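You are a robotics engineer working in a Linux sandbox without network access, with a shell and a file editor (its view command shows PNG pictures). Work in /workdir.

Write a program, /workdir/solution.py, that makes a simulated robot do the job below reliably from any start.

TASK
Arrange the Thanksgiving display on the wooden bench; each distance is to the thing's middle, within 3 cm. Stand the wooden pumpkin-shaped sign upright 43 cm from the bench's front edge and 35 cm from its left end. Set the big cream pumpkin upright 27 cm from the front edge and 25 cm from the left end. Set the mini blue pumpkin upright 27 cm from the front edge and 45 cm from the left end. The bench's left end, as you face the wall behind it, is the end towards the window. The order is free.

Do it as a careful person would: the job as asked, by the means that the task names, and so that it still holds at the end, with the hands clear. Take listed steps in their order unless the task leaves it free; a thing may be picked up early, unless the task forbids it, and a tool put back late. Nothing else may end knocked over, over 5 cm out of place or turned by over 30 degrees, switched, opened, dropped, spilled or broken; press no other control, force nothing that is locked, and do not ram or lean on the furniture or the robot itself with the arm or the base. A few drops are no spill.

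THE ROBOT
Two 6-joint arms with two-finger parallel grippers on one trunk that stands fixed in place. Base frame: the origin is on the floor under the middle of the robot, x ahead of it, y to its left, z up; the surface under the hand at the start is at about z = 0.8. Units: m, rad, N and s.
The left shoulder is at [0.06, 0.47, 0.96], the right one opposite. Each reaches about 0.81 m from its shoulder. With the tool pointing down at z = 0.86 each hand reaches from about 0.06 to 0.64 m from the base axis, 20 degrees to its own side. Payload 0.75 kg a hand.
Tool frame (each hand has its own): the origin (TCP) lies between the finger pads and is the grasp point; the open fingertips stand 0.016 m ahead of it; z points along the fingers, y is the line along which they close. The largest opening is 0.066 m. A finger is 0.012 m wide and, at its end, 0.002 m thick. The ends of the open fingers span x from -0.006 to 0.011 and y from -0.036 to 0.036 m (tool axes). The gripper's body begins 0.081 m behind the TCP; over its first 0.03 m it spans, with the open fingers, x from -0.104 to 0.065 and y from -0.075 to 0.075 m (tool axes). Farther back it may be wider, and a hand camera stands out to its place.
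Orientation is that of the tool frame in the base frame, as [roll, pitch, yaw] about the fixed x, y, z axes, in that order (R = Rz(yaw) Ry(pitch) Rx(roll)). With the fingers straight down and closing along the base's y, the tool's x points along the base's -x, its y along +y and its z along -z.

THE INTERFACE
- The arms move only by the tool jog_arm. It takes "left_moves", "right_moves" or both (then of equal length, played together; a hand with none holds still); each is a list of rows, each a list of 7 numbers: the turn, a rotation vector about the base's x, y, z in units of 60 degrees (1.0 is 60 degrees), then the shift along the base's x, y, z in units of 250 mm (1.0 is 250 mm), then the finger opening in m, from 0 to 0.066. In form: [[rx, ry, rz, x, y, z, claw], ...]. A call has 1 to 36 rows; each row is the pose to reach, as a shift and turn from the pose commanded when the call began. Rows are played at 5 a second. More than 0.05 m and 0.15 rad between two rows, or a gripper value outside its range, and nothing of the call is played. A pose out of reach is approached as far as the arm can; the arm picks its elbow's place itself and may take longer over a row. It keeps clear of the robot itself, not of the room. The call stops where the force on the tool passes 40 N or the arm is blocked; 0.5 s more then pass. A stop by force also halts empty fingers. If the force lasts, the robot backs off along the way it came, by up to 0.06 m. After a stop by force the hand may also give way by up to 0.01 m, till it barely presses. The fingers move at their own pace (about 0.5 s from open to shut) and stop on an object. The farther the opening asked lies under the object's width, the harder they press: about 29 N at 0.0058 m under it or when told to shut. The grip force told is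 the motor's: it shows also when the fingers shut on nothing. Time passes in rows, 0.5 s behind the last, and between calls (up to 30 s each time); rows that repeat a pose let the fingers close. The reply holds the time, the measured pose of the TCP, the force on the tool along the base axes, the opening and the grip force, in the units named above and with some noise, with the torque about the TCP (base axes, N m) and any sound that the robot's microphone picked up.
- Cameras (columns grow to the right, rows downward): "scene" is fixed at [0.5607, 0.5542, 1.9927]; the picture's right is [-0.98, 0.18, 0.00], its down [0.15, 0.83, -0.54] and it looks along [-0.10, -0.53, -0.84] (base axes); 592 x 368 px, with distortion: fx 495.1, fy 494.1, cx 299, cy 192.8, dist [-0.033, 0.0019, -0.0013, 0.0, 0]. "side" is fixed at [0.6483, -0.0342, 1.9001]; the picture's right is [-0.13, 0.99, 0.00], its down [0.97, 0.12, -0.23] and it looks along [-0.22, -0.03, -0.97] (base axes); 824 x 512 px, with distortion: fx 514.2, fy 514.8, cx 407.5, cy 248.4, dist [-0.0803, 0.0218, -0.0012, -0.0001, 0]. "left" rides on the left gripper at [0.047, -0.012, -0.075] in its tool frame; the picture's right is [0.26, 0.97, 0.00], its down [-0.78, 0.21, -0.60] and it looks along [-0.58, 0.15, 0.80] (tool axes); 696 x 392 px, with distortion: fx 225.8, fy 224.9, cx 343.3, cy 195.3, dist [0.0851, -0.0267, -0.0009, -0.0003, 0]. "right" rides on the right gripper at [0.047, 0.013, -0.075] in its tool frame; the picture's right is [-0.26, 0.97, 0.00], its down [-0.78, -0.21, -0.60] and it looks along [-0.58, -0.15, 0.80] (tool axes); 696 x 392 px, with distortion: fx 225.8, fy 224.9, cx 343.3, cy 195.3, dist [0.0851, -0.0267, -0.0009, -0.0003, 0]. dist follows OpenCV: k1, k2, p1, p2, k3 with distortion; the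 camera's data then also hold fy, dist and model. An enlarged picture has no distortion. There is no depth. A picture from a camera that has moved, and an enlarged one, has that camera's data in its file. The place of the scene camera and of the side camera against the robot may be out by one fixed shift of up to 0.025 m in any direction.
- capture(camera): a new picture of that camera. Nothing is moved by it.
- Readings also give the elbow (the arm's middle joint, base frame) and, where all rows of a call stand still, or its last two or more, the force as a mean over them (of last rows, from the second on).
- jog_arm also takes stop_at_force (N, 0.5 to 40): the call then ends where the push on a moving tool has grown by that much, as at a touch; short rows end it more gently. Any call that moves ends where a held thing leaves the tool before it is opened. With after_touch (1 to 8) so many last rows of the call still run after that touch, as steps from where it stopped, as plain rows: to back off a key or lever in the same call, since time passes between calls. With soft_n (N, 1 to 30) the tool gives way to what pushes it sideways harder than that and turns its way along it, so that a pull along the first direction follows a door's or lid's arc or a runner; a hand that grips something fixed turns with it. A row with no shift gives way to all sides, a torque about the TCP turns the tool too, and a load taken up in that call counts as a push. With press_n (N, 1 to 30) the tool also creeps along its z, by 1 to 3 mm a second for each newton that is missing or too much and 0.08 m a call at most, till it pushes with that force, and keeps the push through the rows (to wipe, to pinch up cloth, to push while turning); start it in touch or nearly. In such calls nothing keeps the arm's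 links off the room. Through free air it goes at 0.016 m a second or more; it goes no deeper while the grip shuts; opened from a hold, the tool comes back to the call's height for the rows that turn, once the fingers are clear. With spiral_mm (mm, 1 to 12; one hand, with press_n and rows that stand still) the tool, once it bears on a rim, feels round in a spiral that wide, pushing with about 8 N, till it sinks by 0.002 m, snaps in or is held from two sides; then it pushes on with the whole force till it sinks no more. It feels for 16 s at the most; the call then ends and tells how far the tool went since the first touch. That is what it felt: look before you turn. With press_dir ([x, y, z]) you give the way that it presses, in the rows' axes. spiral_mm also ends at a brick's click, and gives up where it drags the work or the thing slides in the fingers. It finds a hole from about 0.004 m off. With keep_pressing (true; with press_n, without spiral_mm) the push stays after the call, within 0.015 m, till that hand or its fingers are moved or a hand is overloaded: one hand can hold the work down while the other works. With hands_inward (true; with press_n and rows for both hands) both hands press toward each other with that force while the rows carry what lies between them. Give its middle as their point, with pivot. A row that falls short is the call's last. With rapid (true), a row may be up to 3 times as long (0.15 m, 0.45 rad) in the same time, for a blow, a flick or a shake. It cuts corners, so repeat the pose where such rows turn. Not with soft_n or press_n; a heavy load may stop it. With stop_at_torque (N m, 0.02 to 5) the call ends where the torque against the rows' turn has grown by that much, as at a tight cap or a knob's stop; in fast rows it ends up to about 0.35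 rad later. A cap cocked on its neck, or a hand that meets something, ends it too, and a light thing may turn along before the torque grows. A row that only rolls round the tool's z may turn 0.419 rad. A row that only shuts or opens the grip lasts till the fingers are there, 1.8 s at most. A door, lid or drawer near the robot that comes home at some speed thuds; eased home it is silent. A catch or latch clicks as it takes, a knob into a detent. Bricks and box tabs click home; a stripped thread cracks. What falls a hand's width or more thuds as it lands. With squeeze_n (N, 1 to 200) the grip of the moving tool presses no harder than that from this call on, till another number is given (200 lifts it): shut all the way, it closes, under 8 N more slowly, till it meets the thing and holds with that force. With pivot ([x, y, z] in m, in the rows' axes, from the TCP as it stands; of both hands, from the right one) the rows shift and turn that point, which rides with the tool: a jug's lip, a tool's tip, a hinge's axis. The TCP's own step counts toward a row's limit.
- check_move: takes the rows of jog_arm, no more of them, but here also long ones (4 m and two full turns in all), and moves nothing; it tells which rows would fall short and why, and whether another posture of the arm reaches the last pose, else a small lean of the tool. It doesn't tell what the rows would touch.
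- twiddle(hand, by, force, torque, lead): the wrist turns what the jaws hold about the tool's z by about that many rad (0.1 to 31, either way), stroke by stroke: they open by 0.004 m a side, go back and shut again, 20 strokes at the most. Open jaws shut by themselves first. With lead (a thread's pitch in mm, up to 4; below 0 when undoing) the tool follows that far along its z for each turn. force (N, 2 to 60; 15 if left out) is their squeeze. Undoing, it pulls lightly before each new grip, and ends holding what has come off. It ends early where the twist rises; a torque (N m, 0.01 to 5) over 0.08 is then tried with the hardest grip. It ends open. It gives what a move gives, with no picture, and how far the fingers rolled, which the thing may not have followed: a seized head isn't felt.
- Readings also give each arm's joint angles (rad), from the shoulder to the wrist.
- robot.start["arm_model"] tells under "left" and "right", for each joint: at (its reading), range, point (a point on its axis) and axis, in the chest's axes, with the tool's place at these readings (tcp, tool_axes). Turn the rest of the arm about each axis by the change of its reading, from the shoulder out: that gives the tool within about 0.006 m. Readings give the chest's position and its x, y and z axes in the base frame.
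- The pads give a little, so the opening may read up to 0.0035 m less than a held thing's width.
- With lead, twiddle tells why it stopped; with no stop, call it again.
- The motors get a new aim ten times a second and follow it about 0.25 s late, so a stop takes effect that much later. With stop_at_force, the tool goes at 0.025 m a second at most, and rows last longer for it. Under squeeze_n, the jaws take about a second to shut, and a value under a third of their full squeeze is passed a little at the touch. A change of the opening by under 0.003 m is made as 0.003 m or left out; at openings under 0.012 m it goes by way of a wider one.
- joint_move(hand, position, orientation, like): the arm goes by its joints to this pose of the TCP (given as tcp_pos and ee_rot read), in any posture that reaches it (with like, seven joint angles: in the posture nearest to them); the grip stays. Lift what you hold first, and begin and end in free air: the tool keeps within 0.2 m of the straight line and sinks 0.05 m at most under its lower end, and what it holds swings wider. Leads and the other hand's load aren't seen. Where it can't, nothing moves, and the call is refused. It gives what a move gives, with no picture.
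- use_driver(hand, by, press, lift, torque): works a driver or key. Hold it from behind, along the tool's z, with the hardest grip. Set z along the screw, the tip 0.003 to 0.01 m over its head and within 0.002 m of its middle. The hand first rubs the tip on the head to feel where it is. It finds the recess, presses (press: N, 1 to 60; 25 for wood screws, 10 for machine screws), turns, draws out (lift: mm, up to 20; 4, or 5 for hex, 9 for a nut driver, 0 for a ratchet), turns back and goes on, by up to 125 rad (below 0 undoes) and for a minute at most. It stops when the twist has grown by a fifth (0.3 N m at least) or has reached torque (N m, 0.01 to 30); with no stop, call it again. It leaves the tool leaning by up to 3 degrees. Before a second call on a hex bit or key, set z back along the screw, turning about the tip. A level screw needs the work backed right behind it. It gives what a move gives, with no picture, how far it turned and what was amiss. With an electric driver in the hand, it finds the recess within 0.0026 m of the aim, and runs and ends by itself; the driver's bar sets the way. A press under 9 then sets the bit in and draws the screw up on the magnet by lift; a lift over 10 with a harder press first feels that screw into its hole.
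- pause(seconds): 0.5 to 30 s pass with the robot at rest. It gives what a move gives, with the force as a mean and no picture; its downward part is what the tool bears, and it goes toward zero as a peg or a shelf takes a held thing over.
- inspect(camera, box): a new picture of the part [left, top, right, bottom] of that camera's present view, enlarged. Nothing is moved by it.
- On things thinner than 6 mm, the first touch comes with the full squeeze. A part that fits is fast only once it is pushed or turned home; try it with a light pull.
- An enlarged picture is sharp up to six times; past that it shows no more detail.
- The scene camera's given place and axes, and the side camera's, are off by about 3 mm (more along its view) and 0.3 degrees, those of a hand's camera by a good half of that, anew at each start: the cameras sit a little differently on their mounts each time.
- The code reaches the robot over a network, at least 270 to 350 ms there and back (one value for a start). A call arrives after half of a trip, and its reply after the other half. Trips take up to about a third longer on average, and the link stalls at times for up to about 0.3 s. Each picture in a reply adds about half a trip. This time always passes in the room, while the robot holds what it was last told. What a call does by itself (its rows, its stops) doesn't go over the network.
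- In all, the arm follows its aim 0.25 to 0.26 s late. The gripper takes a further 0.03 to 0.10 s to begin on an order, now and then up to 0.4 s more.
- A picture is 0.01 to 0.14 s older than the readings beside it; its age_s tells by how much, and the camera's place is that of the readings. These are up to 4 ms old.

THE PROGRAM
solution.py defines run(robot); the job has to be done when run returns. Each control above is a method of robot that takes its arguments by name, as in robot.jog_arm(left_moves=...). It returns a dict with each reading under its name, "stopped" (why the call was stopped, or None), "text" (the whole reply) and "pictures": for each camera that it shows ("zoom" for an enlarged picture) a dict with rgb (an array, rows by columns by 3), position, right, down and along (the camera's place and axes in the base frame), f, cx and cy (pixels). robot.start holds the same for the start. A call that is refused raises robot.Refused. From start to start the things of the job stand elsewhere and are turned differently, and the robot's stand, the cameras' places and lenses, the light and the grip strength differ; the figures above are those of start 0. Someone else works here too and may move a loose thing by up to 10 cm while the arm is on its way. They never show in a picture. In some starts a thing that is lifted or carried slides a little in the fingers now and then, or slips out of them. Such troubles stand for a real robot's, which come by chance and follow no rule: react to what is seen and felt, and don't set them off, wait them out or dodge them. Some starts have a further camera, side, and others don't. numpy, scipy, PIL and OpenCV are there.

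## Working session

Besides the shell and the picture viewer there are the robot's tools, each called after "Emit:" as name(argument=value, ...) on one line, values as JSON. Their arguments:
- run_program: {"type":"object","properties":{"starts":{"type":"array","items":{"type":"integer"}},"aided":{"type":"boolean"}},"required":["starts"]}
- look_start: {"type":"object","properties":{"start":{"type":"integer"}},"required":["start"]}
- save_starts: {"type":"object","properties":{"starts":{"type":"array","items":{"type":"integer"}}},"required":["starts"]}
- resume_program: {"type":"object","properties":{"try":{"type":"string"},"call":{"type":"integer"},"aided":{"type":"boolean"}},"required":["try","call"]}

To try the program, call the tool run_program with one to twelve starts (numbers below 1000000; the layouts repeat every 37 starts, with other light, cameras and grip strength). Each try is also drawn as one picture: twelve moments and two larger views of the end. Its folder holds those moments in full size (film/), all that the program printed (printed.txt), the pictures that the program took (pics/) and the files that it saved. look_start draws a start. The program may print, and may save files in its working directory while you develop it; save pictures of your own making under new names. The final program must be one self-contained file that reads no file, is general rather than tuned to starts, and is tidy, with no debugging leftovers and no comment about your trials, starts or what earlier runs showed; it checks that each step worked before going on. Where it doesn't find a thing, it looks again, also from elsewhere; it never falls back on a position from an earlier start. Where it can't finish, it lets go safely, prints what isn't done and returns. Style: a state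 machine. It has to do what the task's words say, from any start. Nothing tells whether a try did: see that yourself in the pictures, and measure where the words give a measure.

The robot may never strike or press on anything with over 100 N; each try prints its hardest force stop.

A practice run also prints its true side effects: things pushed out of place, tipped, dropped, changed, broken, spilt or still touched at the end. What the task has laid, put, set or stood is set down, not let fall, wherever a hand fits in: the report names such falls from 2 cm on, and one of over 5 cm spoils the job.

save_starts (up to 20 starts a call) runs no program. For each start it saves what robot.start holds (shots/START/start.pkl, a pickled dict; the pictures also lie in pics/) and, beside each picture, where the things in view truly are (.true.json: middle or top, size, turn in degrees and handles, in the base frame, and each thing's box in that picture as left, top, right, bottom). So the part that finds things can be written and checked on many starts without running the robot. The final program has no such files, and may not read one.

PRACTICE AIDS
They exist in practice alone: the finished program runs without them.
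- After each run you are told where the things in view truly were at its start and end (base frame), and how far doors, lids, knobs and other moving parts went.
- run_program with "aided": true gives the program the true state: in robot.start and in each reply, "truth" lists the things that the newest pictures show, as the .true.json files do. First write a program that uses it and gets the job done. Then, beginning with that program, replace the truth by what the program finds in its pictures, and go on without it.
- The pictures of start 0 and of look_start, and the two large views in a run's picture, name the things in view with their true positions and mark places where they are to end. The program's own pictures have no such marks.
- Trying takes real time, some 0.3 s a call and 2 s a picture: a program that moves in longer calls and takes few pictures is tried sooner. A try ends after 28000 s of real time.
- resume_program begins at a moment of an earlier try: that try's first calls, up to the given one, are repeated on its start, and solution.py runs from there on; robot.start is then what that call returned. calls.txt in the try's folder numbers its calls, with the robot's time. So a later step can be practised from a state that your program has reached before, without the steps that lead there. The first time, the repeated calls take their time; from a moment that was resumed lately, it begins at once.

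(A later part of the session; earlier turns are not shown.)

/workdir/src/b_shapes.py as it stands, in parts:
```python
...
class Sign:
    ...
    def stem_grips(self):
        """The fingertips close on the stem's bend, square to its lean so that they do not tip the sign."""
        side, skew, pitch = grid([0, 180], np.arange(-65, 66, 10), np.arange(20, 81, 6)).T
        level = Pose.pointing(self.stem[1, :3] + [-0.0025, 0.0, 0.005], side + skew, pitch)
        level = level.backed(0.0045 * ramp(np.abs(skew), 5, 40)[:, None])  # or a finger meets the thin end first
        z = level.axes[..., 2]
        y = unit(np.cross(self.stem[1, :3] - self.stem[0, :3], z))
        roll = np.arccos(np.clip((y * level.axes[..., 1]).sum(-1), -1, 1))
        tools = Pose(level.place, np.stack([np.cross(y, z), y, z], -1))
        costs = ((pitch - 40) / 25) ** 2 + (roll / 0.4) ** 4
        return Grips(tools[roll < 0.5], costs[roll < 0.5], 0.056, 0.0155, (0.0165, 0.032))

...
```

```bash
cd /workdir; cat src/d1_view.py src/d2_sight.py
```

```text
# ---------------------------------------------------------------------------- pictures

TRUST = 0.1  # neighbouring outline points err alike, so each counts for only this much


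class Unknown:
    """A pose that may be off by a shift (m) and by a turn (degrees) about a pivot."""

    def __init__(self, pose, shift, turn, pivot=None):
        self.prior = Pose(pose.place, Rotation.from_matrix(pose.axes).as_matrix())  # without rounding errors
        self.pivot = pose.place if pivot is None else pivot
        self.sigma = np.r_[np.ones(3) * shift, np.ones(3) * np.radians(turn)] + 1e-7
        self.error = np.zeros(6)

    @staticmethod
    def standing(pose, shift=0.1, turn=30):
        return Unknown(pose, [shift, shift, 0], [0, 0, turn])

    def shared_with(self, pose, pivot):
        """Another pose that is off by the very same error."""
        twin = Unknown(pose, 0, 0, pivot)
        twin.sigma, twin.error = self.sigma, self.error
        return twin

    @property
    def surprise(self):
        return ((self.error / self.sigma) ** 2).sum()

    @property
    def pose(self):
        turn = turned(self.error[3:])
        return Pose(self.pivot + self.error[:3] + turn @ (self.prior.place - self.pivot), turn @ self.prior.axes)


def camera_pose(picture):
    axes = np.array([picture["right"], picture["down"], picture["along"]]).T
    return Pose(np.array(picture["position"]), axes)


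class View:
    """A picture, the uncertain pose of its camera, and what hides parts of it."""

    def __init__(self, picture, mount):
        self.mount = mount
        self.focal = np.array([picture["f"], picture.get("fy", picture["f"])])
        self.centre = np.array([picture["cx"], picture["cy"]])
        self.distortion = np.array(picture.get("dist", np.zeros(5)))
        red, green, blue = cv2.split(np.log(cv2.GaussianBlur(picture["rgb"].astype(np.float32), (0, 0), 0.8) + 4))
        self.colour = np.dstack([red - green, green - blue, (red + green + blue) / 3])
        self.size = np.array(red.shape[::-1])
        self.free = np.ones(red.shape, np.uint8)
        self.channels = {}

    @property
    def camera(self):
        return self.mount.pose

    def pixels(self, local):
        """Projects points that are given in the camera's axes."""
        flat = local[..., :2] / np.maximum(local[..., 2:], 1e-3)
        k1, k2, p1, p2, _ = self.distortion
        square = np.minimum((flat ** 2).sum(-1, keepdims=True), 3.2)
        bent = flat * (1 + k1 * square + k2 * square ** 2 + 2 * flat.clip(-2, 2) @ [[p2], [p1]]) + square * [p2, p1]
        return (self.centre + self.focal * bent).clip(-9000, 9000)

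    def project(self, points):
        return self.pixels(self.camera.inner(points))

    def scale(self, points):
        """Pixels for each metre at these points."""
        return self.focal[0] / np.maximum(self.camera.inner(points)[..., 2], 0.02)

    def sample(self, image, pixels):
        flat = pixels.reshape(-1, pixels.shape[-2], 2).astype(np.float32)
        return cv2.remap(image, flat, None, cv2.INTER_LINEAR).reshape(pixels.shape[:-1] + image.shape[2:])

    def shows(self, pixels):
        return (self.sample(self.free, pixels) > 0) & ((pixels > 1) & (pixels < self.size - 2)).all(-1)

    def hide_arm(self, arm):
        centres, radii = arm.balls(arm.tool, arm.opening)
        upper = np.linspace(centres[-1], arm.shoulder, 8)
        centres, radii = np.vstack([centres, upper]), np.r_[radii, [0.04] * 8]
        for pixel, radius in zip(self.project(centres), (radii + 0.015) * self.scale(centres)):
            cv2.circle(self.free, tuple(int(p) for p in pixel), int(radius), 0, -1)

    def hide_fingers(self, camera, opening):
        """Hides the fingers from the camera that has this pose in the tool's axes."""
        sections = [(0.016, -0.006, 0.009, 0.004), (-0.02, -0.012, 0.014, 0.02), (-0.045, -0.018, 0.024, 0.035),
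                    (-0.064, -0.02, 0.026, 0.04)]
        for side in (-1, 1):
            corners = np.array([(x, side * (opening / 2 + y), z) for z, low, high, thick in sections
                                for x in (low, high) for y in (-0.0005, thick)])
            edges = np.linspace(corners[:, None], corners[None], 8).reshape(-1, 3)
            cv2.fillConvexPoly(self.free, cv2.convexHull(self.pixels(camera.inner(edges)).astype(np.int32)), 0)
        self.free = cv2.erode(self.free, np.ones((5, 5), np.uint8))

    def wood_colour(self):
        """The bench's colour in this camera, which all other colours are judged against."""
        pixels = self.project(grid(np.arange(0.24, 0.8, 0.01), np.arange(-1.0, 0.3, 0.01), [TOP]))
        return np.median(self.sample(self.colour, pixels)[self.shows(pixels)], axis=0)

    def develop(self, wood):
        red, green, light = cv2.split((self.colour - wood).astype(np.float32))
        yellow = green - red
        pale = ramp(-red, 0.05, 0.12) * ramp(red, -0.42, -0.34)
        stroke = cv2.getStructuringElement(cv2.MORPH_ELLIPSE, (int(self.focal[0] / 80) | 1,) * 2)
        plain = cv2.morphologyEx(light, cv2.MORPH_OPEN, stroke)  # without the sign's white lettering
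        self.channels = {
            "blue": ramp(-red, 0.33, 0.45) * ramp(yellow, 0.02, 0.1),
            "cream": ramp(yellow, 0.04, 0.1) * pale * ramp(light, -0.7, -0.3),
            "twine": ramp(yellow, 0.08, 0.18) * ramp(red, -0.22, -0.12) * ramp(light, -1.6, -1.1),
            "stalk": ramp(yellow, 0.01, 0.04) * ramp(-light, -0.35, -0.08),
            "wood": ramp(red, -0.26, -0.08) * ramp(light, -1.1, -0.45),
            "blue edge": -2 * red,
            "cream edge": 2 * (yellow - red) + 0.7 * light,
            "twine edge": 2 * (yellow + green),
            "dark edge": -1.5 * plain,
            "any edge": 2 * plain,
        }

    def blob_scores(self, channel, centres, radius):
        """How well a ball of that colour and size fits at each of the centres."""
        pixels, size = self.project(centres), radius * self.scale(centres)
        sums = cv2.integral(np.dstack([self.channels[channel] * self.free, self.free]).astype(np.float64))

        def boxed(half):
            x0, y0 = np.round(pixels - half[:, None]).clip(0, self.size).astype(int).T
            x1, y1 = np.round(pixels + half[:, None] + 1).clip(0, self.size).astype(int).T
            return (sums[y1, x1] - sums[y0, x1] - sums[y1, x0] + sums[y0, x0]).T

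        core, middle, wide = boxed(0.75 * size), boxed(1.15 * size), boxed(1.7 * size)
        ring = wide - middle
        return core[0] / np.maximum(core[1], 0.4 * (1.5 * size) ** 2) - ring[0] / np.maximum(ring[1], size ** 2)


@dataclass
class Outline:
    """Points of a body's outline, each with the plane through the camera in which it was seen."""
    view: View
    body: Unknown
    points: np.ndarray  # in the body's axes
    planes: np.ndarray  # normals, in the camera's axes
    weights: np.ndarray  # 1 for a clear edge, 0 for none

    def errors(self):
        """Each point's distance from its plane, and the noise to be expected in it."""
        local = self.view.camera.inner(self.body.pose.outer(self.points))
        return (local * self.planes).sum(-1), np.hypot(0.0008, 0.5 * local[:, 2] / self.view.focal[0])

    def support(self):
        errors, noise = self.errors()
        return self.weights / (1 + (errors / (2.5 * noise)) ** 2)


def contour(view, pose, cloud, count):
    """Points spread along the outline of a convex point set, with outward picture directions."""
    local = view.camera.inner(pose.outer(cloud))
    cloud, local = cloud[local[:, 2] > 0.02], local[local[:, 2] > 0.02]
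    if len(cloud) < 8:
        return np.zeros((0, 3)), np.zeros((0, 2))
    flat = local[:, :2] / local[:, 2:]
    order = cv2.convexHull((1000 * flat).astype(np.float32), returnPoints=False)[:, 0]
    order = np.r_[order, order[0]]
    steps = np.diff(flat[order], axis=0)
    run = np.r_[0, np.cumsum(np.linalg.norm(steps, axis=1) * local[order[1:], 2])]
    where = np.interp((np.arange(count) + 0.5) / count * run[-1], run, np.arange(len(run)))
    edge, share = where.astype(int), (where % 1)[:, None]
    return (1 - share) * cloud[order[edge]] + share * cloud[order[edge + 1]], unit(steps[edge, ::-1] * [1, -1])


def flanks(view, pose, nodes, count):
    """Points on both flanks of a bent tube, with outward picture directions."""
    chain = respaced(nodes, 0.3, count)
    sight = unit(chain[:, :3] - pose.inner(view.camera.place))
    across = unit(np.cross(np.gradient(chain[:, :3], axis=0), sight))
    points = np.vstack([chain[:, :3] + side * chain[:, 3:] * across for side in (-1, 1)])
    centres = view.project(pose.outer(np.tile(chain[:, :3], (2, 1))))
    return points, unit(view.project(pose.outer(points)) - centres)


def unhidden(view, points, blockers, margin):
    """Which points have a free line of sight past the blockers, given as (distance function, pose)."""
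    rays = unit(view.camera.place - points)
    along = np.minimum(np.arange(0.012, 0.34, 0.016), np.linalg.norm(view.camera.place - points, axis=1)[:, None])
    samples = points[:, None] + along[..., None] * rays[:, None]
    free = np.ones(len(points), bool)
    for distance, pose in blockers:
        free &= distance(pose.inner(samples)).min(-1) > margin
    return free


def find_edges(view, body, points, outward, channel, reach):
    """Searches across the outline, up to `reach` metres, for the step in the channel."""
    local = view.camera.inner(body.pose.outer(points))
    pixels, scale = view.pixels(local), view.focal[0] / np.maximum(local[:, 2], 0.02)
    pace = np.maximum(0.75, reach * scale / 8)[:, None]
    along = np.linspace(-12, 12, 25) * pace
    spots = pixels[:, None] + along[..., None] * outward[:, None]
    values, shown = view.sample(view.channels[channel], spots), view.shows(spots)
    steps = (values[:, :-4] + values[:, 1:-3] - values[:, 3:-1] - values[:, 4:]) / 2
    steps = (np.abs(steps) if channel == "any edge" else steps) * (shown[:, :-4] & shown[:, 4:])
    nearness = np.exp(-0.5 * (along[:, 2:-2] / np.maximum(1.5, reach * scale)[:, None]) ** 2)
    best = np.argmax((np.minimum(steps, 1) + 0.1 * steps)[:, 1:-1] * nearness[:, 1:-1], axis=1) + 1
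    before, peak, after = (steps[np.arange(len(best)), best + k] for k in (-1, 0, 1))
    offset = best - 10 + np.clip((after - before) / np.maximum(2 * (2 * peak - before - after), 1e-6), -1, 1)
    flat = local[:, :2] / local[:, 2:] + offset[:, None] * pace * outward / view.focal
    planes = unit(np.c_[outward, -(flat * outward).sum(-1)])
    seen = shown[:, 9:16].all(1) & (local[:, 2] > 0.02)
    return Outline(view, body, points[seen], planes[seen], ramp(peak, 0.12, 0.5)[seen])


def adjust(outlines, unknowns):
    """Moves the unknown poses until the outlines fit their pictures, discounting stray points."""
    slots = {id(unknown.error): slice(6 * i, 6 * i + 6) for i, unknown in enumerate(unknowns)}
    sigma = np.concatenate([unknown.sigma for unknown in unknowns])
    for slack in (30, 8, 4, 2.5, 2.5):
        matrix = np.diag(sigma ** -2.0)
        pull = -matrix @ np.concatenate([unknown.error for unknown in unknowns])
        for outline in outlines:
            errors, noise = outline.errors()
            points = outline.body.pose.outer(outline.points)
            normals = outline.planes @ outline.view.camera.axes.T
            slopes = np.zeros((len(points), len(sigma)))
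            for unknown, sign in ((outline.body, 1), (outline.view.mount, -1)):
                if id(unknown.error) in slots:
                    levers = points - unknown.pivot - unknown.error[:3]
                    slopes[:, slots[id(unknown.error)]] = sign * np.c_[normals, np.cross(levers, normals)]
            weights = TRUST * outline.weights / (noise ** 2 + (errors / slack) ** 2)
            matrix += slopes.T @ (weights[:, None] * slopes)
            pull -= slopes.T @ (weights * errors)
        step = sigma * np.linalg.solve(sigma[:, None] * matrix * sigma, sigma * pull)
        for unknown in unknowns:
            unknown.error += step[slots[id(unknown.error)]]


# --------------------------------------------------------------------- fitting outlines

WORK_AREA = grid(np.arange(0.16, 0.8, 0.004), np.arange(-0.72, 0.5, 0.004), [TOP])
ALL_ROUND = np.radians(np.arange(0, 360, 5))
CONVINCING = 0.38  # the least score of a fit that is believed
merit = itemgetter(0)


def trace(views, shape, body, reach, blockers=()):
    """The shape's outlines near where the body's pose puts them."""
    outlines = []
    for view in views:
        for points, outward, channel in shape.contours(view, body.pose, reach):
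            free = unhidden(view, body.pose.outer(points), blockers, 0.003)
            if free.any():
                outlines.append(find_edges(view, body, points[free], outward[free], channel, reach))
    return outlines


def support(outlines):
    """The share of the visible outline that lies on edges, lowered if little of it is visible."""
    shares = np.concatenate([outline.support() for outline in outlines] + [[]])
    return shares.sum() / (len(shares) + 12)


def fit(views, shape, body, blockers=(), mounts=(), reaches=(0.012, 0.006, 0.003)):
    """Draws the body, and the mounts if any, onto the edges in the views; returns the outlines."""
    for reach in reaches:
        outlines = trace(views, shape, body, reach, blockers)
        adjust(outlines, [body, *mounts])
    return outlines


def marked_at(shape, mark, yaw):
    pose = Pose.standing(mark[0], mark[1], yaw)
    return pose.shifted(-pose.axes @ (shape.mark * [1, 1, 0]))


def agree(first, second, distance):
    return np.linalg.norm(first.place - second.place) < distance and abs(wrap(first.yaw - second.yaw)) < 0.5


def curl_scores(view, shape, pose, blockers):
    """For each heading all round, what length of a pumpkin's stem then lies on a stripe of its colour."""
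    chain = respaced(shape.stem, 0.6, 16)
    points = Pose.standing(pose.place[0], pose.place[1], ALL_ROUND).outer(chain[:, :3])
    pixels, scale = view.project(points), view.scale(points)[..., None]
    run = np.gradient(pixels, axis=1) / scale
    free = unhidden(view, points.reshape(-1, 3), [(shape.body_distance, pose), *blockers], 0)
    lengths = np.linalg.norm(run, axis=-1) * free.reshape(len(points), -1) * view.shows(pixels)
    across = unit(run)[..., ::-1] * [1, -1] * (chain[:, 3:] + 0.003)
    shifts = grid(*[np.linspace(-0.004, 0.004, 9)] * 2)[:, None]
    left, middle, right = (view.sample(view.channels["stalk"], pixels + scale * (shifts[:, None] + k * across))
                           for k in (-1, 0, 1))
    stripes = ((middle - 0.4 * (left + right) - 0.4) * lengths).sum(-1)
    return (stripes - 0.6 * np.linalg.norm(shifts, axis=-1)).max(0)


def blobs(view, shape, centres, count):
    """The likeliest of these places for the shape's mark, going by colour and size."""
    scores = view.blob_scores(shape.colour, centres, shape.mark_radius)
    found = []
    while len(found) < count and scores.max() > 0.2:
        found.append(centres[np.argmax(scores)])
        scores[np.linalg.norm(centres - found[-1], axis=1) < 2 * shape.mark_radius] = 0
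    return found


def colouring(views, shape, pose):
    """How well the shape's mark shows its colour in the view that shows it best."""
    mark = pose.outer(shape.mark[None])
    return max(0, *(view.blob_scores(shape.colour, mark, shape.mark_radius)[0] for view in views))


def sight(views, thing, blockers=()):
    """The standing pose that the views bear out best, with its outlines; None if none convinces."""
    shape = thing.shape

    def tried(guess, leeway=0.1, reaches=(0.012, 0.006, 0.003), bonus=0.0):
        body = Unknown.standing(guess, leeway, shape.shows_heading * 500 * leeway)
        outlines = fit(views, shape, body, blockers, reaches=reaches)
        return support(outlines) + 0.2 * colouring(views, shape, body.pose) + bonus, body.pose, outlines

    fits = [] if thing.pose is None else [tried(thing.pose, leeway=0.005, bonus=0.06)]
    if not fits or merit(fits[0]) < 0.6:
        marks = [mark for view in views for mark in blobs(view, shape, WORK_AREA + shape.mark * UP, 4)]
        marks = [a for i, a in enumerate(marks) if all(np.linalg.norm(a - b) > 0.012 for b in marks[:i])]
        rough = [tried(marked_at(shape, mark, yaw), reaches=(0.02, 0.01))
                 for mark in marks for yaw in shape.headings(thing.pose)]
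        fits += [tried(pose) for _, pose, _ in sorted(rough, key=merit)[-4:]]
    score, pose, outlines = max(fits, key=merit, default=(0, None, None))
    return outlines if score > CONVINCING and colouring(views, shape, pose) >= shape.least_colouring else None


class Edge:
    """One edge of the bench top, which runs from the front left corner."""

    def __init__(self, along, inward, length, lowest, highest):
        self.inward = np.array(inward)
        self.points = np.linspace(0.02, length, 80)[:, None] * along
        self.offsets = np.arange(lowest, highest, 0.004)

    def contours(self, view, pose, reach):
        """Nothing where the camera is outside the edge, as it then also sees the bench's side."""
        if pose.inner(view.camera.place) @ (self.inward + 0.05 * UP) < 0:
            return []
        outside, inside = (view.project(pose.outer(self.points + k * self.inward)) for k in (-0.002, 0.002))
        run = unit(np.gradient(inside, axis=0))[:, ::-1] * [1, -1]
        return [(self.points, run * np.sign(((outside - inside) * run).sum(-1, keepdims=True)), "wood")]

    def sight(self, view):
        """Sweeps the edge across the picture for the step from wood to grey; returns its outlines."""
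        offset, yaw = grid(self.offsets, np.radians(np.arange(-8, 9))).T
        across = np.abs(self.inward)
        places = np.array([0.2, 0.3, TOP]) * (1 - across) + offset[:, None] * across
        poses = Pose.standing(places[:, 0], places[:, 1], yaw)
        inside, outside = (view.project(poses.outer(self.points + k * self.inward)) for k in (0.008, -0.008))
        steps = view.sample(view.channels["wood"], inside) - view.sample(view.channels["wood"], outside)
        scores = (steps * view.shows(inside) * view.shows(outside)).sum(1)
        if scores.max() < 8:
            return []
        outlines = fit([view], self, Unknown.standing(poses[np.argmax(scores)]))
        return outlines if support(outlines) > 0.3 else []


FRONT_EDGE = Edge((0, -1, 0), (1.0, 0, 0), 1.0, 0.05, 0.35)
LEFT_EDGE = Edge((1, 0, 0), (0, -1.0, 0), 0.8, 0.15, 0.7)
```

```bash
cd /workdir; cat src/d3_eyes.py; cat dev/build.sh; cat dev/trace.py; cat dev/pl2.py
```

```text
# -------------------------------------------------------------------------------- eyes

class Eyes:
    """Keeps the poses of the bench and the things up to date, in the frame of the fixed cameras."""

    def __init__(self, link, arms, things):
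        self.link, self.arms, self.things = link, arms, things
        pictures = link.reading["pictures"]
        self.mounts = {name: Unknown(camera_pose(pictures[name]), 0.012, 0.3)
                       for name in ("scene", "side") if name in pictures}
        self.wood = {}  # the bench's colour in each camera
        self.views = {}  # the latest view of each fixed camera
        self.bench = None
        for camera in self.mounts:
            self.fixed_view(camera, pictures[camera])
        for arm in arms:
            self.hand_view(arm)

    def developed(self, camera, view):
        if camera not in self.wood:
            self.wood[camera] = view.wood_colour()
        view.develop(self.wood[camera])
        return view

    def fixed_view(self, camera, picture):
        mount = self.mounts[camera]
        view = View(picture, mount.shared_with(camera_pose(picture), mount.pivot))
        for arm in self.arms:
            view.hide_arm(arm)
        return self.developed(camera, view)

    def fixed_views(self):
        self.views = {camera: self.fixed_view(camera, self.link.picture(camera)) for camera in self.mounts}
        return list(self.views.values())

    def enlarged_views(self, thing):
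        middle, views = thing.pose.outer(thing.shape.middle[None]), []
        for camera, view in self.views.items():
            centre, half = view.project(middle), thing.shape.extent * view.scale(middle)
            box = np.vstack([centre - half, centre + half]).clip(0, view.size)
            picture = view.shows(centre).all() and self.link.enlargement(camera, box.ravel())
            if picture:
                views.append(self.fixed_view(camera, picture))
        return views

    def hand_view(self, arm, hand=None):
        """A view from the hand, whose true pose is the given unknown or else near its reading."""
        picture = self.link.picture(arm.side)
        hand = hand or Unknown(arm.tool, 0.012, 3)
        camera = arm.tool.inverse() @ camera_pose(picture)
        view = View(picture, hand.shared_with(hand.prior @ camera, hand.pivot))
        view.hide_fingers(camera, arm.opening)
        return self.developed(arm.side, view)

    def blockers(self, thing):
        return [(other.shape.distance, other.pose) for other in self.things
                if other is not thing and other.pose is not None]

    def survey(self, hand_views):
        """Fits cameras, bench and things to each other; true if both edges were found."""
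        views = self.fixed_views() + hand_views
        sightings = {edge: [edge.sight(view) for view in views] for edge in (FRONT_EDGE, LEFT_EDGE)}
        if not all(any(found) for found in sightings.values()):
            return False
        front, left = (next(filter(None, found))[0].body.pose for found in sightings.values())
        bodies = dict.fromkeys(sightings, Unknown.standing(Pose.standing(front.place[0], left.place[1], 0.0), turn=3))
        for thing in self.things:
            found = [outlines for outlines in (sight([view], thing) for view in views) if outlines]
            if found:
                pose = max(found, key=support)[0].body.pose
                sightings[thing.shape] = [outlines for outlines in found if agree(outlines[0].body.pose, pose, 0.08)]
                bodies[thing.shape] = Unknown.standing(pose, turn=thing.shape.shows_heading * 30)
        unknowns = list(dict.fromkeys([*bodies.values(), *(view.mount for view in views)]))
        adjust([replace(outline, body=bodies[shape]) for shape, found in sightings.items()
                for outlines in found for outline in outlines], unknowns)
        for reach in (0.006, 0.003):
            outlines = [outline for shape, body in bodies.items() for outline in trace(views, shape, body, reach)]
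            adjust(outlines, unknowns)
        self.bench = bodies[FRONT_EDGE].pose
        return True

    def look(self):
        """Finds the things with the fixed cameras; true if one is not where it was."""
        self.fixed_views()
        return self.locate(self.things)

    def locate(self, things):
        """Finds these things in the latest fixed views; true if one is not where it was."""
        moved = False
        for thing in things:
            outlines = sight(self.views.values(), thing, self.blockers(thing))
            thing.seen = bool(outlines)
            if outlines:
                moved |= thing.pose is None or not agree(outlines[0].body.pose, thing.pose, 0.015)
                thing.pose = outlines[0].body.pose
        return moved

    def look_from(self, arm):
        """Looks with a hand's camera for the things that the fixed cameras miss."""
        view = self.hand_view(arm)
        known = [(edge.sight(view), self.bench) for edge in (FRONT_EDGE, LEFT_EDGE)]
        known += [(sight([view], thing), thing.pose) for thing in self.things if thing.seen]
        adjust([replace(outline, body=Unknown(pose, 0, 0)) for outlines, pose in known for outline in outlines or []
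                if abs(wrap(outline.body.pose.yaw - pose.yaw)) < 0.5], [view.mount])
        for thing in self.things:
            outlines = not thing.seen and sight([view], thing, self.blockers(thing))
            if outlines:
                thing.seen = True
                if thing.pose is None or not agree(outlines[0].body.pose, thing.pose, TOLERANCE):
                    thing.pose = outlines[0].body.pose

    def curl(self, thing, views):
        """The heading of a pumpkin's stem, going by these views and the earlier ones."""
        thing.curl_votes += [curl_scores(view, thing.shape, thing.pose, self.blockers(thing)) for view in views]
        return ALL_ROUND[np.argmax(sum(thing.curl_votes))]

    def study(self, thing):
        """Finds which way the stem points, in enlarged pictures."""
        shape, pose = thing.shape, thing.pose
        views = self.enlarged_views(thing) if shape.by_stem else []
        if shape.curled:
            thing.pose = Pose.standing(pose.place[0], pose.place[1], self.curl(thing, views))
        elif views:
            mark, highest = pose.outer(shape.mark[None])[0], 0.3
            for turn, doubt in ((0, 0), (np.pi, 0.04)):
                body = Unknown.standing(marked_at(shape, mark, pose.yaw + turn))
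                score = support(fit(views, shape, body, self.blockers(thing))) - doubt
                score += np.mean([shape.ornament(view, body.pose) for view in views])
                if score > highest:
                    thing.pose, highest = body.pose, score


class Guide:
    """Follows one thing from the hand's way in until it is let go.

    A hand truly lies a centimetre or two and some degrees from where it reads. That error
    is measured against the thing, and taken out of every pose that the arm is sent to.
    """

    def __init__(self, eyes, arm, thing, grip):
        self.eyes, self.arm, self.thing, self.shape = eyes, arm, thing, thing.shape
        self.grip = self.taken = grip  # the tool's pose in the thing's axes: now, and as it took hold
        self.shift, self.twist = np.zeros(3), np.eye(3)  # the error, in base axes and in tool axes
        self.locked = False
        self.view = None  # the hand's latest view of the standing thing

    @property
    def tool(self):
        return Pose(self.arm.tool.place + self.shift, self.arm.tool.axes @ self.twist)

    @tool.setter
    def tool(self, true):
        self.shift, self.twist = true.place - self.arm.tool.place, self.arm.tool.axes.T @ true.axes

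    @property
    def load(self):
        return self.tool @ self.grip.inverse()

    @property
    def height(self):
        """Of the load's lowest point above the bench."""
        return self.load.outer(self.shape.skin)[:, 2].min() - TOP

    def aim(self, pose):
        """What the arm must read for the hand to have its grip on the thing at this pose."""
        tool = pose @ self.grip
        return Pose(tool.place - self.shift, tool.axes @ self.twist.T)

    def likely_shifts(self, view):
        """Shifts of the hand, across its camera's view, that put the thing's mark on a patch of its colour."""
        expected = self.thing.pose.outer(self.shape.mark[None])[0]
        around = expected + grid(*[np.arange(-0.06, 0.06, 0.002)] * 2) @ view.camera.axes[:, :2].T
        shifts = [expected - mark for mark in blobs(view, self.shape, around, 2)]
        return [shift for shift in shifts if np.linalg.norm(shift) < 0.05]

    def look_ahead(self):
        """Measures the hand against the standing thing; false if that is not where it should be."""
        hand = Unknown(self.tool, 0.008, 1.5) if self.locked else Unknown(self.tool, 0.016, 3)
        earlier, view = self.view, self.eyes.hand_view(self.arm, hand)
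        if self.locked:  # two views tell the distance better than one
            earlier.mount = hand.shared_with(earlier.camera, earlier.mount.pivot + earlier.mount.error[:3])
            views, shifts = [view, earlier], [np.zeros(3)]
        else:
            views, shifts = [view], [np.zeros(3), *self.likely_shifts(view)]
        depths = np.outer([0, -0.01, 0.01], view.camera.axes[:, 2])
        fits = []
        for start in (shift + depth for shift in shifts for depth in depths):
            hand.error[:] = np.r_[start, 0, 0, 0]
            body = Unknown(self.thing.pose, 0, [0, 0, self.shape.heading_doubt])
            outlines = fit(views, self.shape, body, mounts=[hand], reaches=(0.012, 0.007, 0.004, 0.003, 0.002))
            mark = body.pose.outer(self.shape.mark[None])
            coloured = self.locked or view.blob_scores(self.shape.colour, mark, self.shape.mark_radius)[0] > 0.25
            present = support([outline for outline in outlines if outline.view is view]) > 0.2
            fits.append((coloured * present * support(outlines) - 0.004 * hand.surprise, hand.error.copy(), body.pose))
        score, hand.error[:], pose = max(fits, key=merit)
        self.view, self.locked = view, score > 0.2
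        if self.locked:
            self.tool, self.thing.pose = hand.pose, pose
        return self.locked

    def curls_otherwise(self):
        """True if the hand's view shows that the grip was planned for a stem that points elsewhere."""
        return self.shape.curled and abs(wrap(self.eyes.curl(self.thing, [self.view]) - self.thing.pose.yaw)) > 0.4

    def look_at_load(self):
        """Measures the held thing in the fingers and over the bench; false if it has slid or is lost."""
        lean = 2 if self.shape.shows_heading else 0.5
        view = self.eyes.hand_view(self.arm, Unknown(self.tool, 0, 0))
        unslid, fits = self.tool @ self.taken.inverse(), []
        for drop in (0, 0.007, 0.014):
            body = Unknown(unslid.shifted(-drop * UP), 0.003 + drop / 3, lean, self.tool.place)
            outlines = fit([view], self.shape, body, reaches=(0.01 + drop / 2, 0.01, 0.006, 0.004, 0.002))
            fits.append((support(outlines) - 0.04 * (drop > 0), body.pose))
        score, pose = max(fits, key=merit)
        if score > 0.2:
            self.grip = pose.inverse() @ self.tool
        views = self.eyes.fixed_views()
        body = Unknown(self.load, [0.004, 0.004, 0.003 if len(views) > 1 else 0.001], lean, self.tool.place)
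        if support(fit(views, self.shape, body, self.eyes.blockers(self.thing), reaches=(0.008, 0.005, 0.003))) > 0.4:
            self.tool = body.pose @ self.grip
        self.thing.pose = self.load
        return score > 0.2 and np.linalg.norm(self.grip.place - self.taken.place) < 0.01

    def find_load(self):
        """Searches widely, with all cameras at once, for a load that has slid and may lean on the bench."""
        hand = Unknown(self.tool, 0.003, 1)
        views = [self.eyes.hand_view(self.arm, hand), *self.eyes.fixed_views()]
        unslid, fits = self.tool @ self.taken.inverse(), []
        swings = [-0.1, 0, 0.1] if self.shape.shows_heading else [0]
        for drop, deeper, swing in grid([0, 0.016], [-0.012, 0, 0.016], swings):
            body = Unknown(unslid, 0.012, 5 if self.shape.shows_heading else 1, self.tool.place)
            body.error[:] = np.r_[-drop * UP - deeper * self.tool.axes[:, 2] * [1, 1, 0], swing * unslid.axes[:, 0]]
            hand.error[:] = 0
            outlines = fit(views, self.shape, body, self.eyes.blockers(self.thing), [hand],
                           reaches=(0.015, 0.01, 0.006, 0.004, 0.003))
            doubt = 0.005 * (body.surprise + hand.surprise) + ramp(body.pose.tilt, 0.17, 0.4)
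            fits.append((support(outlines) - doubt, hand.pose, body.pose))
        score, tool, pose = max(fits, key=merit)
        if score > 0.3:
            self.tool, self.grip = tool, pose.inverse() @ tool
        self.thing.pose, self.taken = self.load, self.grip
#!/bin/bash
# usage: build.sh oracle|trace|final
cd /workdir
case $1 in
 oracle) cat src/a_head.py src/b_shapes.py src/c_arm.py dev/oracle.py src/e_plan.py src/f_job.py dev/trace.py > solution.py;;
 trace) cat src/[a-f]*.py dev/trace.py > solution.py;;
 final) cat src/[a-f]*.py > solution.py;;
esac
python3 -m py_compile solution.py && wc -l solution.py


# ---- development tracing
import pickle, time
np.set_printoptions(precision=3,suppress=True,linewidth=220)
KEY={'cream':90,'mini':30,'wooden':0}
def truth_pose(t):
    k=t['name'].split()[0]; yaw=np.radians(t['yaw']+KEY[k]); P=Pose.standing(t['centre'][0],t['centre'][1],yaw)
    return P.shifted(P.axes@[0,.013,0]) if k=='wooden' else P
class Spy:
    def __init__(s,robot):
        s.r=robot; s.start=robot.start; s.Refused=robot.Refused; s.T={}; s.log=[]; s.jogs=[]; s.last=robot.start; s.tag=''; s.n=0; s.shown={}; s.note(robot.start); s.job=None
    def note(s,r):
        for t in r.get('truth') or []:
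            k=t['name'].split()[0]
            if (k in KEY and t['centre'][0]<.8) or k=='decorating': s.T[k]=t
    def diff(s):
        o=''
        for k in KEY:
            if k in s.T:
                t=s.T[k]; v=np.r_[t['centre'],t['yaw']/1000,t['tilt']/1000]
                if k not in s.shown or np.abs(v-s.shown[k]).max()>.0015:
                    s.shown[k]=v; o+=f" [{k} {np.array(t['centre'])} y{t['yaw']:.0f} t{t['tilt']:.0f}]"
        return o
    def jog_arm(s,**kw):
        p=s.job and s.job.plan
        if INJECT and s.tag=='carry' and p.thing.name in INJECT and not hasattr(p,'hit') and sum(hasattr(q,'hit') for q in p.thing.plans)<4:
            k=list(kw)[0]; rows=np.array(kw[k]); rng=np.random.default_rng(s.n+int(1e4*s.start['left_tcp_pos'][0]))
            if np.linalg.norm(rows[-1,3:5])*.25>.015 and rng.random()<.7:
                p.hit=1; a=rng.integers(0,max(1,len(rows)//2-1)); m=rng.integers(1,4); c=p.arm.opening+rng.uniform(.0005,.004)
                rows[a:a+m,6]=c; kw={k:rows.tolist()}; print(f'INJECT rows {a}+{m} of {len(rows)} claw {c*1e3:.1f} move',np.round(rows[-1,3:6]*250))
        r=s.r.jog_arm(**kw); s.n+=1; s.last=r; s.note(r); h=list(kw)[0][:-6]
        s.jogs.append(dict(n=s.n,tag=s.tag,side=h,rows=kw[h+'_moves'],r={k:v for k,v in r.items() if k not in('pictures','truth')},truth=dict(s.T),thing=s.job.plan.thing.name if s.job and s.job.plan else None))
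        extra=[l for l in r['text'].split('\n') if l and not l.startswith(('left','right','chest','time','stop'))]
        print(f"{s.n} {r['time_s']:.0f}s {s.tag} {h[0].upper()}",np.array(r[h+'_tcp_pos']),f"w{r[h+'_grip_width']*1e3:.1f} F{np.linalg.norm(r[h+'_wrist_force']):.0f} Fz{r[h+'_wrist_force'][2]:.0f}",(r['stopped'] or '')[:90],extra or '',s.diff())
        return r
    def keep(s,r,cam,key):
        s.n+=1; s.note(r); d=s.diff()
        if d: print(f'{s.n}    pic {cam}',d)
        SAVE_LOG and s.log.append(dict(n=s.n,tag=s.tag,cam=cam,zoom=key=='zoom',pic=r['pictures'][key],truth=dict(s.T),last={k:v for k,v in s.last.items() if k not in('pictures','truth')},
            thing=s.job.plan.thing.name if s.job and s.job.plan else None)); return r
    def capture(s,camera): return s.keep(s.r.capture(camera=camera),camera,camera)
    def inspect(s,camera,box): return s.keep(s.r.inspect(camera=camera,box=box),camera,'zoom')
def vs(spy,thing,pose):
    k=thing.name.split()[0]
    if k not in spy.T: return ''
    t=spy.T[k]; tp=truth_pose(t); dz=t['centre'][2]-{'cream':.856,'mini':.830,'wooden':.922}[k]
    mid=pose.outer(thing.shape.middle[None])[0]-tp.outer(thing.shape.middle[None])[0]-dz*UP
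    return f"est-true {np.round(mid*1e3).astype(int)} yaw {np.degrees(wrap(pose.yaw-tp.yaw)):.0f} z {(pose.place[2]-TOP)*1e3:.0f}/{dz*1e3:.0f} tilt {np.degrees(pose.tilt):.0f}/{t['tilt']:.0f}"
_support=support; SUP=[]
def support(o):
    SUP.append(_support(o)); return SUP[-1]
def hook(cls,name,after):
    f=getattr(cls,name)
    def g(self,*a,**k):
        r=f(self,*a,**k); after(self,r,*a); return r
    setattr(cls,name,g)
def err(g): return f"E {np.round(g.shift*1e3).astype(int)} {np.round(np.degrees(Rotation.from_matrix(g.tool.axes@g.arm.tool.axes.T).as_rotvec()),1)}"
hook(Guide,'look_ahead',lambda g,r: print('     ahead',r,f'{max(SUP[-3:]):.2f}',err(g),vs(g.eyes.link.robot,g.thing,g.thing.pose),'off',np.round(g.arm.tool.inner(g.aim(g.thing.pose).place)*1e3,1)))
hook(Guide,'look_at_load',lambda g,r: print('     load',f'{max(SUP[-4:-1]):.2f} {SUP[-1]:.2f}',err(g),vs(g.eyes.link.robot,g.thing,g.load),'grip',np.round(g.grip.place*1e3).astype(int),f'slid {np.linalg.norm(g.grip.place-g.taken.place)*1e3:.0f}','' if r else 'INSECURE'))
hook(Guide,'find_load',lambda g,r: print('     find',f'{max(SUP[-18:]):.2f}',err(g),vs(g.eyes.link.robot,g.thing,g.load),'lean',np.round(np.degrees(g.load.axes[2,:2]),1),'grip',np.round(g.grip.place*1e3).astype(int)))
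def looked(e,r,*a):
    print('     look',r,' | '.join(f"{t.name[0]} {'' if t.seen else 'UNSEEN'} {vs(e.link.robot,t,t.pose)[9:].split(' z')[0] if t.pose else ''}" for t in e.things))
hook(Eyes,'locate',lambda e,r,*a: (r or e.link.robot.tag=='inspect' or not all(t.seen for t in e.things)) and looked(e,r)); hook(Eyes,'look_from',looked)
hook(Eyes,'study',lambda e,r,t: print('     study',t.name,f'{SUP[-1]:.2f}',vs(e.link.robot,t,t.pose)))
hook(Guide,'curls_otherwise',lambda g,r: g.shape.curled and print('     curl',r,f'{np.degrees(wrap(ALL_ROUND[np.argmax(sum(g.thing.curl_votes))]-g.thing.pose.yaw)):.0f}'))
def surveyed(e,r,*a):
    T=e.link.robot.T; L=T.get('decorating',{}).get('centre',[0,0])[1]+1.01; o=''
    for t in e.things:
        ol=r and sight(e.views.values(),t); k=t.name.split()[0]
        if ol and k in T: o+=f" {k[0]}{np.round((e.bench.inner(ol[0].body.pose.place)[:2]-truth_pose(T[k]).place[:2]+[.2,L])*1e3).astype(int)}"
    print('     survey',r,r and f'{e.bench.place[:2]} {np.degrees(e.bench.yaw):.1f}',f'L{L:.2f} errs',o)
hook(Eyes,'survey',surveyed)
def run(robot):
    spy=Spy(robot)
    if NO_SIDE: spy.start={**spy.start,'pictures':{k:v for k,v in spy.start['pictures'].items() if k!='side'}}
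    job=Job(spy); spy.job=job
    state=job.survey
    try:
        while state:
            spy.tag=state.__name__; t0=time.process_time()
            if spy.tag=='approach':
                p=job.plan; tools=p.route@p.grip; az=np.degrees(np.arctan2(tools.axes[:,1,1],tools.axes[:,0,1]))-90
                print(f'PLAN {p.thing.name} {p.arm.side} final={np.linalg.norm(p.route[-1].place-p.thing.goal)<.02} pitch {np.degrees(np.arcsin(-tools.axes[0,2,2])):.0f} az {az[0]:.0f}>{az[-1]:.0f} rel {np.degrees(wrap(np.radians(az[0])-p.route[0].yaw)):.0f} D {np.linalg.norm(p.arm.wrist(tools),axis=1).max():.3f} to',p.route[-1].place[:2],f'yaw {np.degrees(p.route[-1].yaw):.0f}')
            state=state()
    finally:
        L=spy.T.get('decorating',{}).get('centre',[0,0])[1]+1.01
        G={'cream':(.47,L-.25),'wooden':(.63,L-.35),'mini':(.47,L-.45)}
        print('END',' '.join(f"{k} {np.round((np.array(spy.T[k]['centre'][:2])-G[k])*1e3).astype(int)} t{spy.T[k]['tilt']:.0f}" for k in G if k in spy.T),'tries',[len(t.plans) for t in job.things])
        pickle.dump(({k:v for k,v in spy.start.items() if k not in('pictures','truth')},spy.jogs),open('jogs.pkl','wb'))
        if SAVE_LOG: pickle.dump(spy.log,open('log.pkl','wb'))
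SAVE_LOG=True
INJECT=()
NO_SIDE=False
STRESS = False
if STRESS:
    Planner.drawing_in=lambda self,a,b: 0*(a-b)
_print=print; _out=open('log.txt','w')
def print(*a):
    _print(*a,file=_out,flush=True)
    if str(a[0]).startswith(('END','Not done')): _print(*a)
LIMIT=4
_choose=Job.choose
def choose(self):
    if LIMIT and (len(self.things[1].plans)>=LIMIT or self.things[1].miss<.02): return None
    return _choose(self)
Job.choose=choose
from lib import *
part=int(sys.argv[1]); 
if len(sys.argv)>2: exec(sys.argv[2])
for i in range(part,37,2):
    s,T=load(i); link=Link(Still(s)); arms=[Arm(link,h) for h in('left','right')]; L=T['decorating']['centre'][1]+1.01; bench=Pose.standing(.2,L,0.)
    things=[Thing(n,SHAPES[n],truth_pose(T[n.split()[0]])) for n in PLACES]
    for t in things: t.goal=bench.outer(np.array([[PLACES[t.name][0],-PLACES[t.name][1],0.]]))[0]
    things[0].pose=things[0].at_goal(0.); t=things[1]; o=f'{i:2d} L{L:.2f} {t.pose.place[0]:.2f} {t.pose.place[1]:.2f}'
    for k in range(3):
        p=Planner(arms,bench,t,things).plan(False)
        if not p: o+=' NONE'; break
        tools=p.route@p.grip; sp=p.arm.span(tools); z=p.grip.axes[:,2]; q=p.arm.joints(tools)
        o+=f' | {p.arm.side[0]} rel{np.degrees(np.arctan2(z[1],z[0])):.0f} p{np.degrees(np.arcsin(-z[2])):.0f} {sp[0]:.3f}>{sp[-1]:.3f} in{np.maximum(-np.diff(np.maximum(sp,.49)),0).sum()*1e3:.0f} q4 {q[:,4].min():.2f} run{p.run[-1]:.2f} yaw{np.degrees(p.route[-1].yaw):.0f}'
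        t.pose=p.route[-1]; p.done=True; t.plans.append(p)
        if t.miss<.01: break
    print(o,flush=True)
```

```bash
cd /workdir; sed -i 's/level.backed(0.0045 \* ramp/level.backed(0.0065 * ramp/' src/b_shapes.py; grep -n "0.0065" src/b_shapes.py; head -30 dev/lib.py; cd dev; (timeout 200 python3 pl2.py 0 > /tmp/p0.txt &  timeout 200 python3 pl2.py 1 > /tmp/p1.txt; wait); sort -n /tmp/p0.txt /tmp/p1.txt
```

```text
96:        level = level.backed(0.0065 * ramp(np.abs(skew), 5, 40)[:, None])  # or a finger meets the thin end first
import sys,time,pickle,glob,numpy as np,cv2
sys.path.insert(0,'/workdir'); sys.path.insert(0,'/workdir/dev')
import geo
from mont import mont
for f in sorted(glob.glob('/workdir/src/[a-f]*.py')): exec(compile(open(f).read(),f,'exec'))
np.set_printoptions(precision=1,suppress=True,linewidth=220)
KEY={'cream':90,'mini':30,'wooden':0}
NAME={n.split()[0]:n for n in PLACES}
def truth_pose(t):
    k=t['name'].split()[0]; yaw=np.radians(t['yaw']+KEY[k]); P=Pose.standing(t['centre'][0],t['centre'][1],yaw)
    return P.shifted(P.axes@[0,.013,0]) if k=='wooden' else P
def load(i):
    import json
    s=pickle.load(open(f'/workdir/shots/{i}/start.pkl','rb')); T={}
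    for c in s['pictures']:
        for t in json.load(open(f'/workdir/shots/{i}/pics/000_{c}.true.json'))['things']:
            if t['centre'][0]<.87: T[t['name'].split()[0]]=t
    return s,T
class Still:
    def __init__(s,r): s.start=r
def mkview(pic,cam,reading,wood=None):
    link=Link(Still(reading)); arms={h:Arm(link,h) for h in ('left','right')}
    if cam in arms:
        v=View(pic,Unknown(camera_pose(pic),.008,3,arms[cam].tool.place)); v.hide_fingers(arms[cam].tool.inverse()@camera_pose(pic),arms[cam].opening)
    else:
        v=View(pic,Unknown(camera_pose(pic),.012,.3))
        for a in arms.values(): v.hide_arm(a)
    v.wood=v.wood_colour() if wood is None else wood; v.develop(v.wood); v.rgb=pic['rgb']; return v
def draw(v,outlines,centre=None,rad=None,size=300,text='',gain=1.5):
    im=np.clip(v.rgb[...,::-1]*float(gain),0,255).astype(np.uint8); im[v.free==0]=im[v.free==0]//2+np.uint8([40,0,40])
 0 L0.37 0.65 -0.26 | r rel15 p38 0.502>0.527 in0 q4 0.45 run0.33 yaw15 | l rel-35 p20 0.499>0.550 in0 q4 0.44 run0.13 yaw15
 1 L0.47 0.64 -0.15 | r rel25 p32 0.512>0.526 in0 q4 0.33 run0.29 yaw50 | l rel-125 p26 0.515>0.516 in2 q4 0.55 run0.20 yaw70
 2 L0.37 0.65 -0.16 | r rel25 p32 0.516>0.526 in0 q4 0.34 run0.36 yaw-25 | l rel-65 p26 0.461>0.551 in0 q4 0.33 run0.32 yaw20
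 3 L0.32 0.43 -0.25 | r rel-25 p26 0.390>0.552 in0 q4 0.24 run0.42 yaw75
 4 L0.32 0.65 -0.39 | r rel-25 p26 0.468>0.553 in0 q4 0.25 run0.50 yaw75
 5 L0.32 0.63 -0.41 | r rel-25 p26 0.445>0.553 in0 q4 0.25 run0.52 yaw75
 6 L0.42 0.61 -0.24 | r rel5 p38 0.486>0.502 in0 q4 0.55 run0.25 yaw0 | l rel-35 p26 0.500>0.530 in0 q4 0.41 run0.25 yaw15
 7 L0.32 0.59 -0.38 | r rel-35 p26 0.450>0.555 in0 q4 0.43 run0.46 yaw60
 8 L0.37 0.45 -0.17 | r rel15 p38 0.394>0.460 in0 q4 0.52 run0.16 yaw15 | l rel-35 p20 0.516>0.550 in0 q4 0.44 run0.19 yaw15
 9 L0.32 0.56 -0.14 | r rel15 p38 0.491>0.519 in0 q4 0.45 run0.10 yaw30 | r rel-25 p26 0.500>0.553 in0 q4 0.24 run0.20 yaw75
10 L0.37 0.57 -0.18 | r rel5 p38 0.480>0.479 in0 q4 0.66 run0.22 yaw0 | l rel-35 p20 0.463>0.550 in0 q4 0.44 run0.27 yaw15
11 L0.37 0.66 -0.33 | r rel15 p38 0.490>0.418 in0 q4 0.38 run0.35 yaw0 | l rel-35 p20 0.508>0.550 in0 q4 0.44 run0.29 yaw15
12 L0.37 0.64 -0.19 | r rel15 p38 0.521>0.527 in1 q4 0.54 run0.27 yaw15 | l rel-35 p20 0.499>0.550 in0 q4 0.44 run0.13 yaw15
13 L0.37 0.61 -0.30 | r rel-5 p44 0.482>0.505 in0 q4 0.68 run0.32 yaw15 | l rel-35 p20 0.516>0.550 in0 q4 0.44 run0.19 yaw15
14 L0.42 0.59 -0.05 | r rel25 p26 0.516>0.517 in1 q4 0.36 run0.17 yaw0 | l rel-25 p26 0.435>0.538 in0 q4 0.51 run0.21 yaw10
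15 L0.32 0.55 -0.35 | r rel-35 p26 0.433>0.555 in0 q4 0.43 run0.44 yaw60
16 L0.37 0.52 -0.18 | r rel-5 p44 0.478>0.505 in0 q4 0.91 run0.17 yaw15 | l rel-35 p20 0.517>0.550 in0 q4 0.44 run0.19 yaw15
17 L0.37 0.60 -0.13 | r rel25 p38 0.517>0.520 in0 q4 0.50 run0.19 yaw15 | l rel-35 p20 0.499>0.550 in0 q4 0.44 run0.13 yaw15
18 L0.37 0.66 -0.10 | r rel45 p20 0.530>0.527 in3 q4 0.32 run0.25 yaw50 | l rel-115 p20 0.518>0.548 in0 q4 0.35 run0.16 yaw60
19 L0.32 0.60 -0.13 | r rel25 p26 0.480>0.559 in0 q4 0.20 run0.15 yaw20
20 L0.37 0.58 -0.17 | r rel15 p38 0.477>0.433 in0 q4 0.50 run0.25 yaw15 | l rel-35 p20 0.497>0.550 in0 q4 0.44 run0.25 yaw15
21 L0.37 0.54 -0.25 | r rel5 p44 0.444>0.490 in0 q4 0.63 run0.25 yaw15 | l rel-35 p20 0.516>0.550 in0 q4 0.44 run0.19 yaw15
22 L0.37 0.58 -0.14 | r rel15 p38 0.501>0.527 in0 q4 0.54 run0.19 yaw15 | l rel-35 p20 0.499>0.550 in0 q4 0.44 run0.13 yaw15
23 L0.37 0.61 -0.23 | r rel15 p38 0.479>0.418 in0 q4 0.44 run0.26 yaw0 | l rel-35 p20 0.508>0.550 in0 q4 0.44 run0.29 yaw15
24 L0.47 0.54 -0.09 | r rel25 p38 0.494>0.505 in0 q4 0.51 run0.13 yaw0 | l rel-25 p32 0.489>0.528 in0 q4 0.57 run0.25 yaw15
25 L0.32 0.64 -0.13 | r rel45 p20 0.497>0.560 in0 q4 0.33 run0.14 yaw15
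26 L0.37 0.58 -0.26 | r rel5 p44 0.466>0.490 in0 q4 0.62 run0.27 yaw15 | l rel-35 p20 0.516>0.550 in0 q4 0.44 run0.19 yaw15
27 L0.32 0.56 -0.36 | r rel-35 p26 0.429>0.555 in0 q4 0.43 run0.45 yaw60
28 L0.47 0.48 -0.07 | r rel25 p32 0.447>0.489 in0 q4 0.46 run0.09 yaw0 | l rel-25 p32 0.489>0.528 in0 q4 0.59 run0.25 yaw15
29 L0.37 0.54 -0.19 | r rel15 p38 0.444>0.433 in0 q4 0.48 run0.25 yaw15 | l rel-35 p20 0.497>0.550 in0 q4 0.44 run0.25 yaw15
30 L0.37 0.64 -0.13 | r rel25 p26 0.510>0.534 in0 q4 0.22 run0.16 yaw0 | l rel-25 p20 0.522>0.559 in0 q4 0.43 run0.12 yaw10
31 L0.37 0.57 -0.20 | r rel15 p38 0.459>0.433 in0 q4 0.46 run0.28 yaw15 | l rel-35 p20 0.497>0.550 in0 q4 0.44 run0.25 yaw15
32 L0.47 0.60 -0.13 | r rel25 p32 0.495>0.517 in0 q4 0.33 run0.16 yaw0 | l rel-25 p26 0.503>0.514 in0 q4 0.51 run0.21 yaw15
33 L0.37 0.63 -0.16 | r rel15 p32 0.511>0.511 in3 q4 0.44 run0.23 yaw15 | l rel-35 p20 0.499>0.550 in0 q4 0.44 run0.13 yaw15
34 L0.42 0.57 -0.30 | r rel5 p44 0.449>0.451 in0 q4 0.56 run0.29 yaw0 | l rel-35 p26 0.520>0.530 in1 q4 0.40 run0.32 yaw15
35 L0.37 0.66 -0.07 | r rel25 p26 0.557>0.556 in2 q4 0.32 run0.25 yaw50 | l rel-115 p20 0.528>0.548 in0 q4 0.40 run0.08 yaw60
36 L0.42 0.60 -0.17 | r rel15 p38 0.498>0.527 in0 q4 0.53 run0.22 yaw15 | l rel-35 p26 0.511>0.530 in0 q4 0.41 run0.15 yaw15
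```

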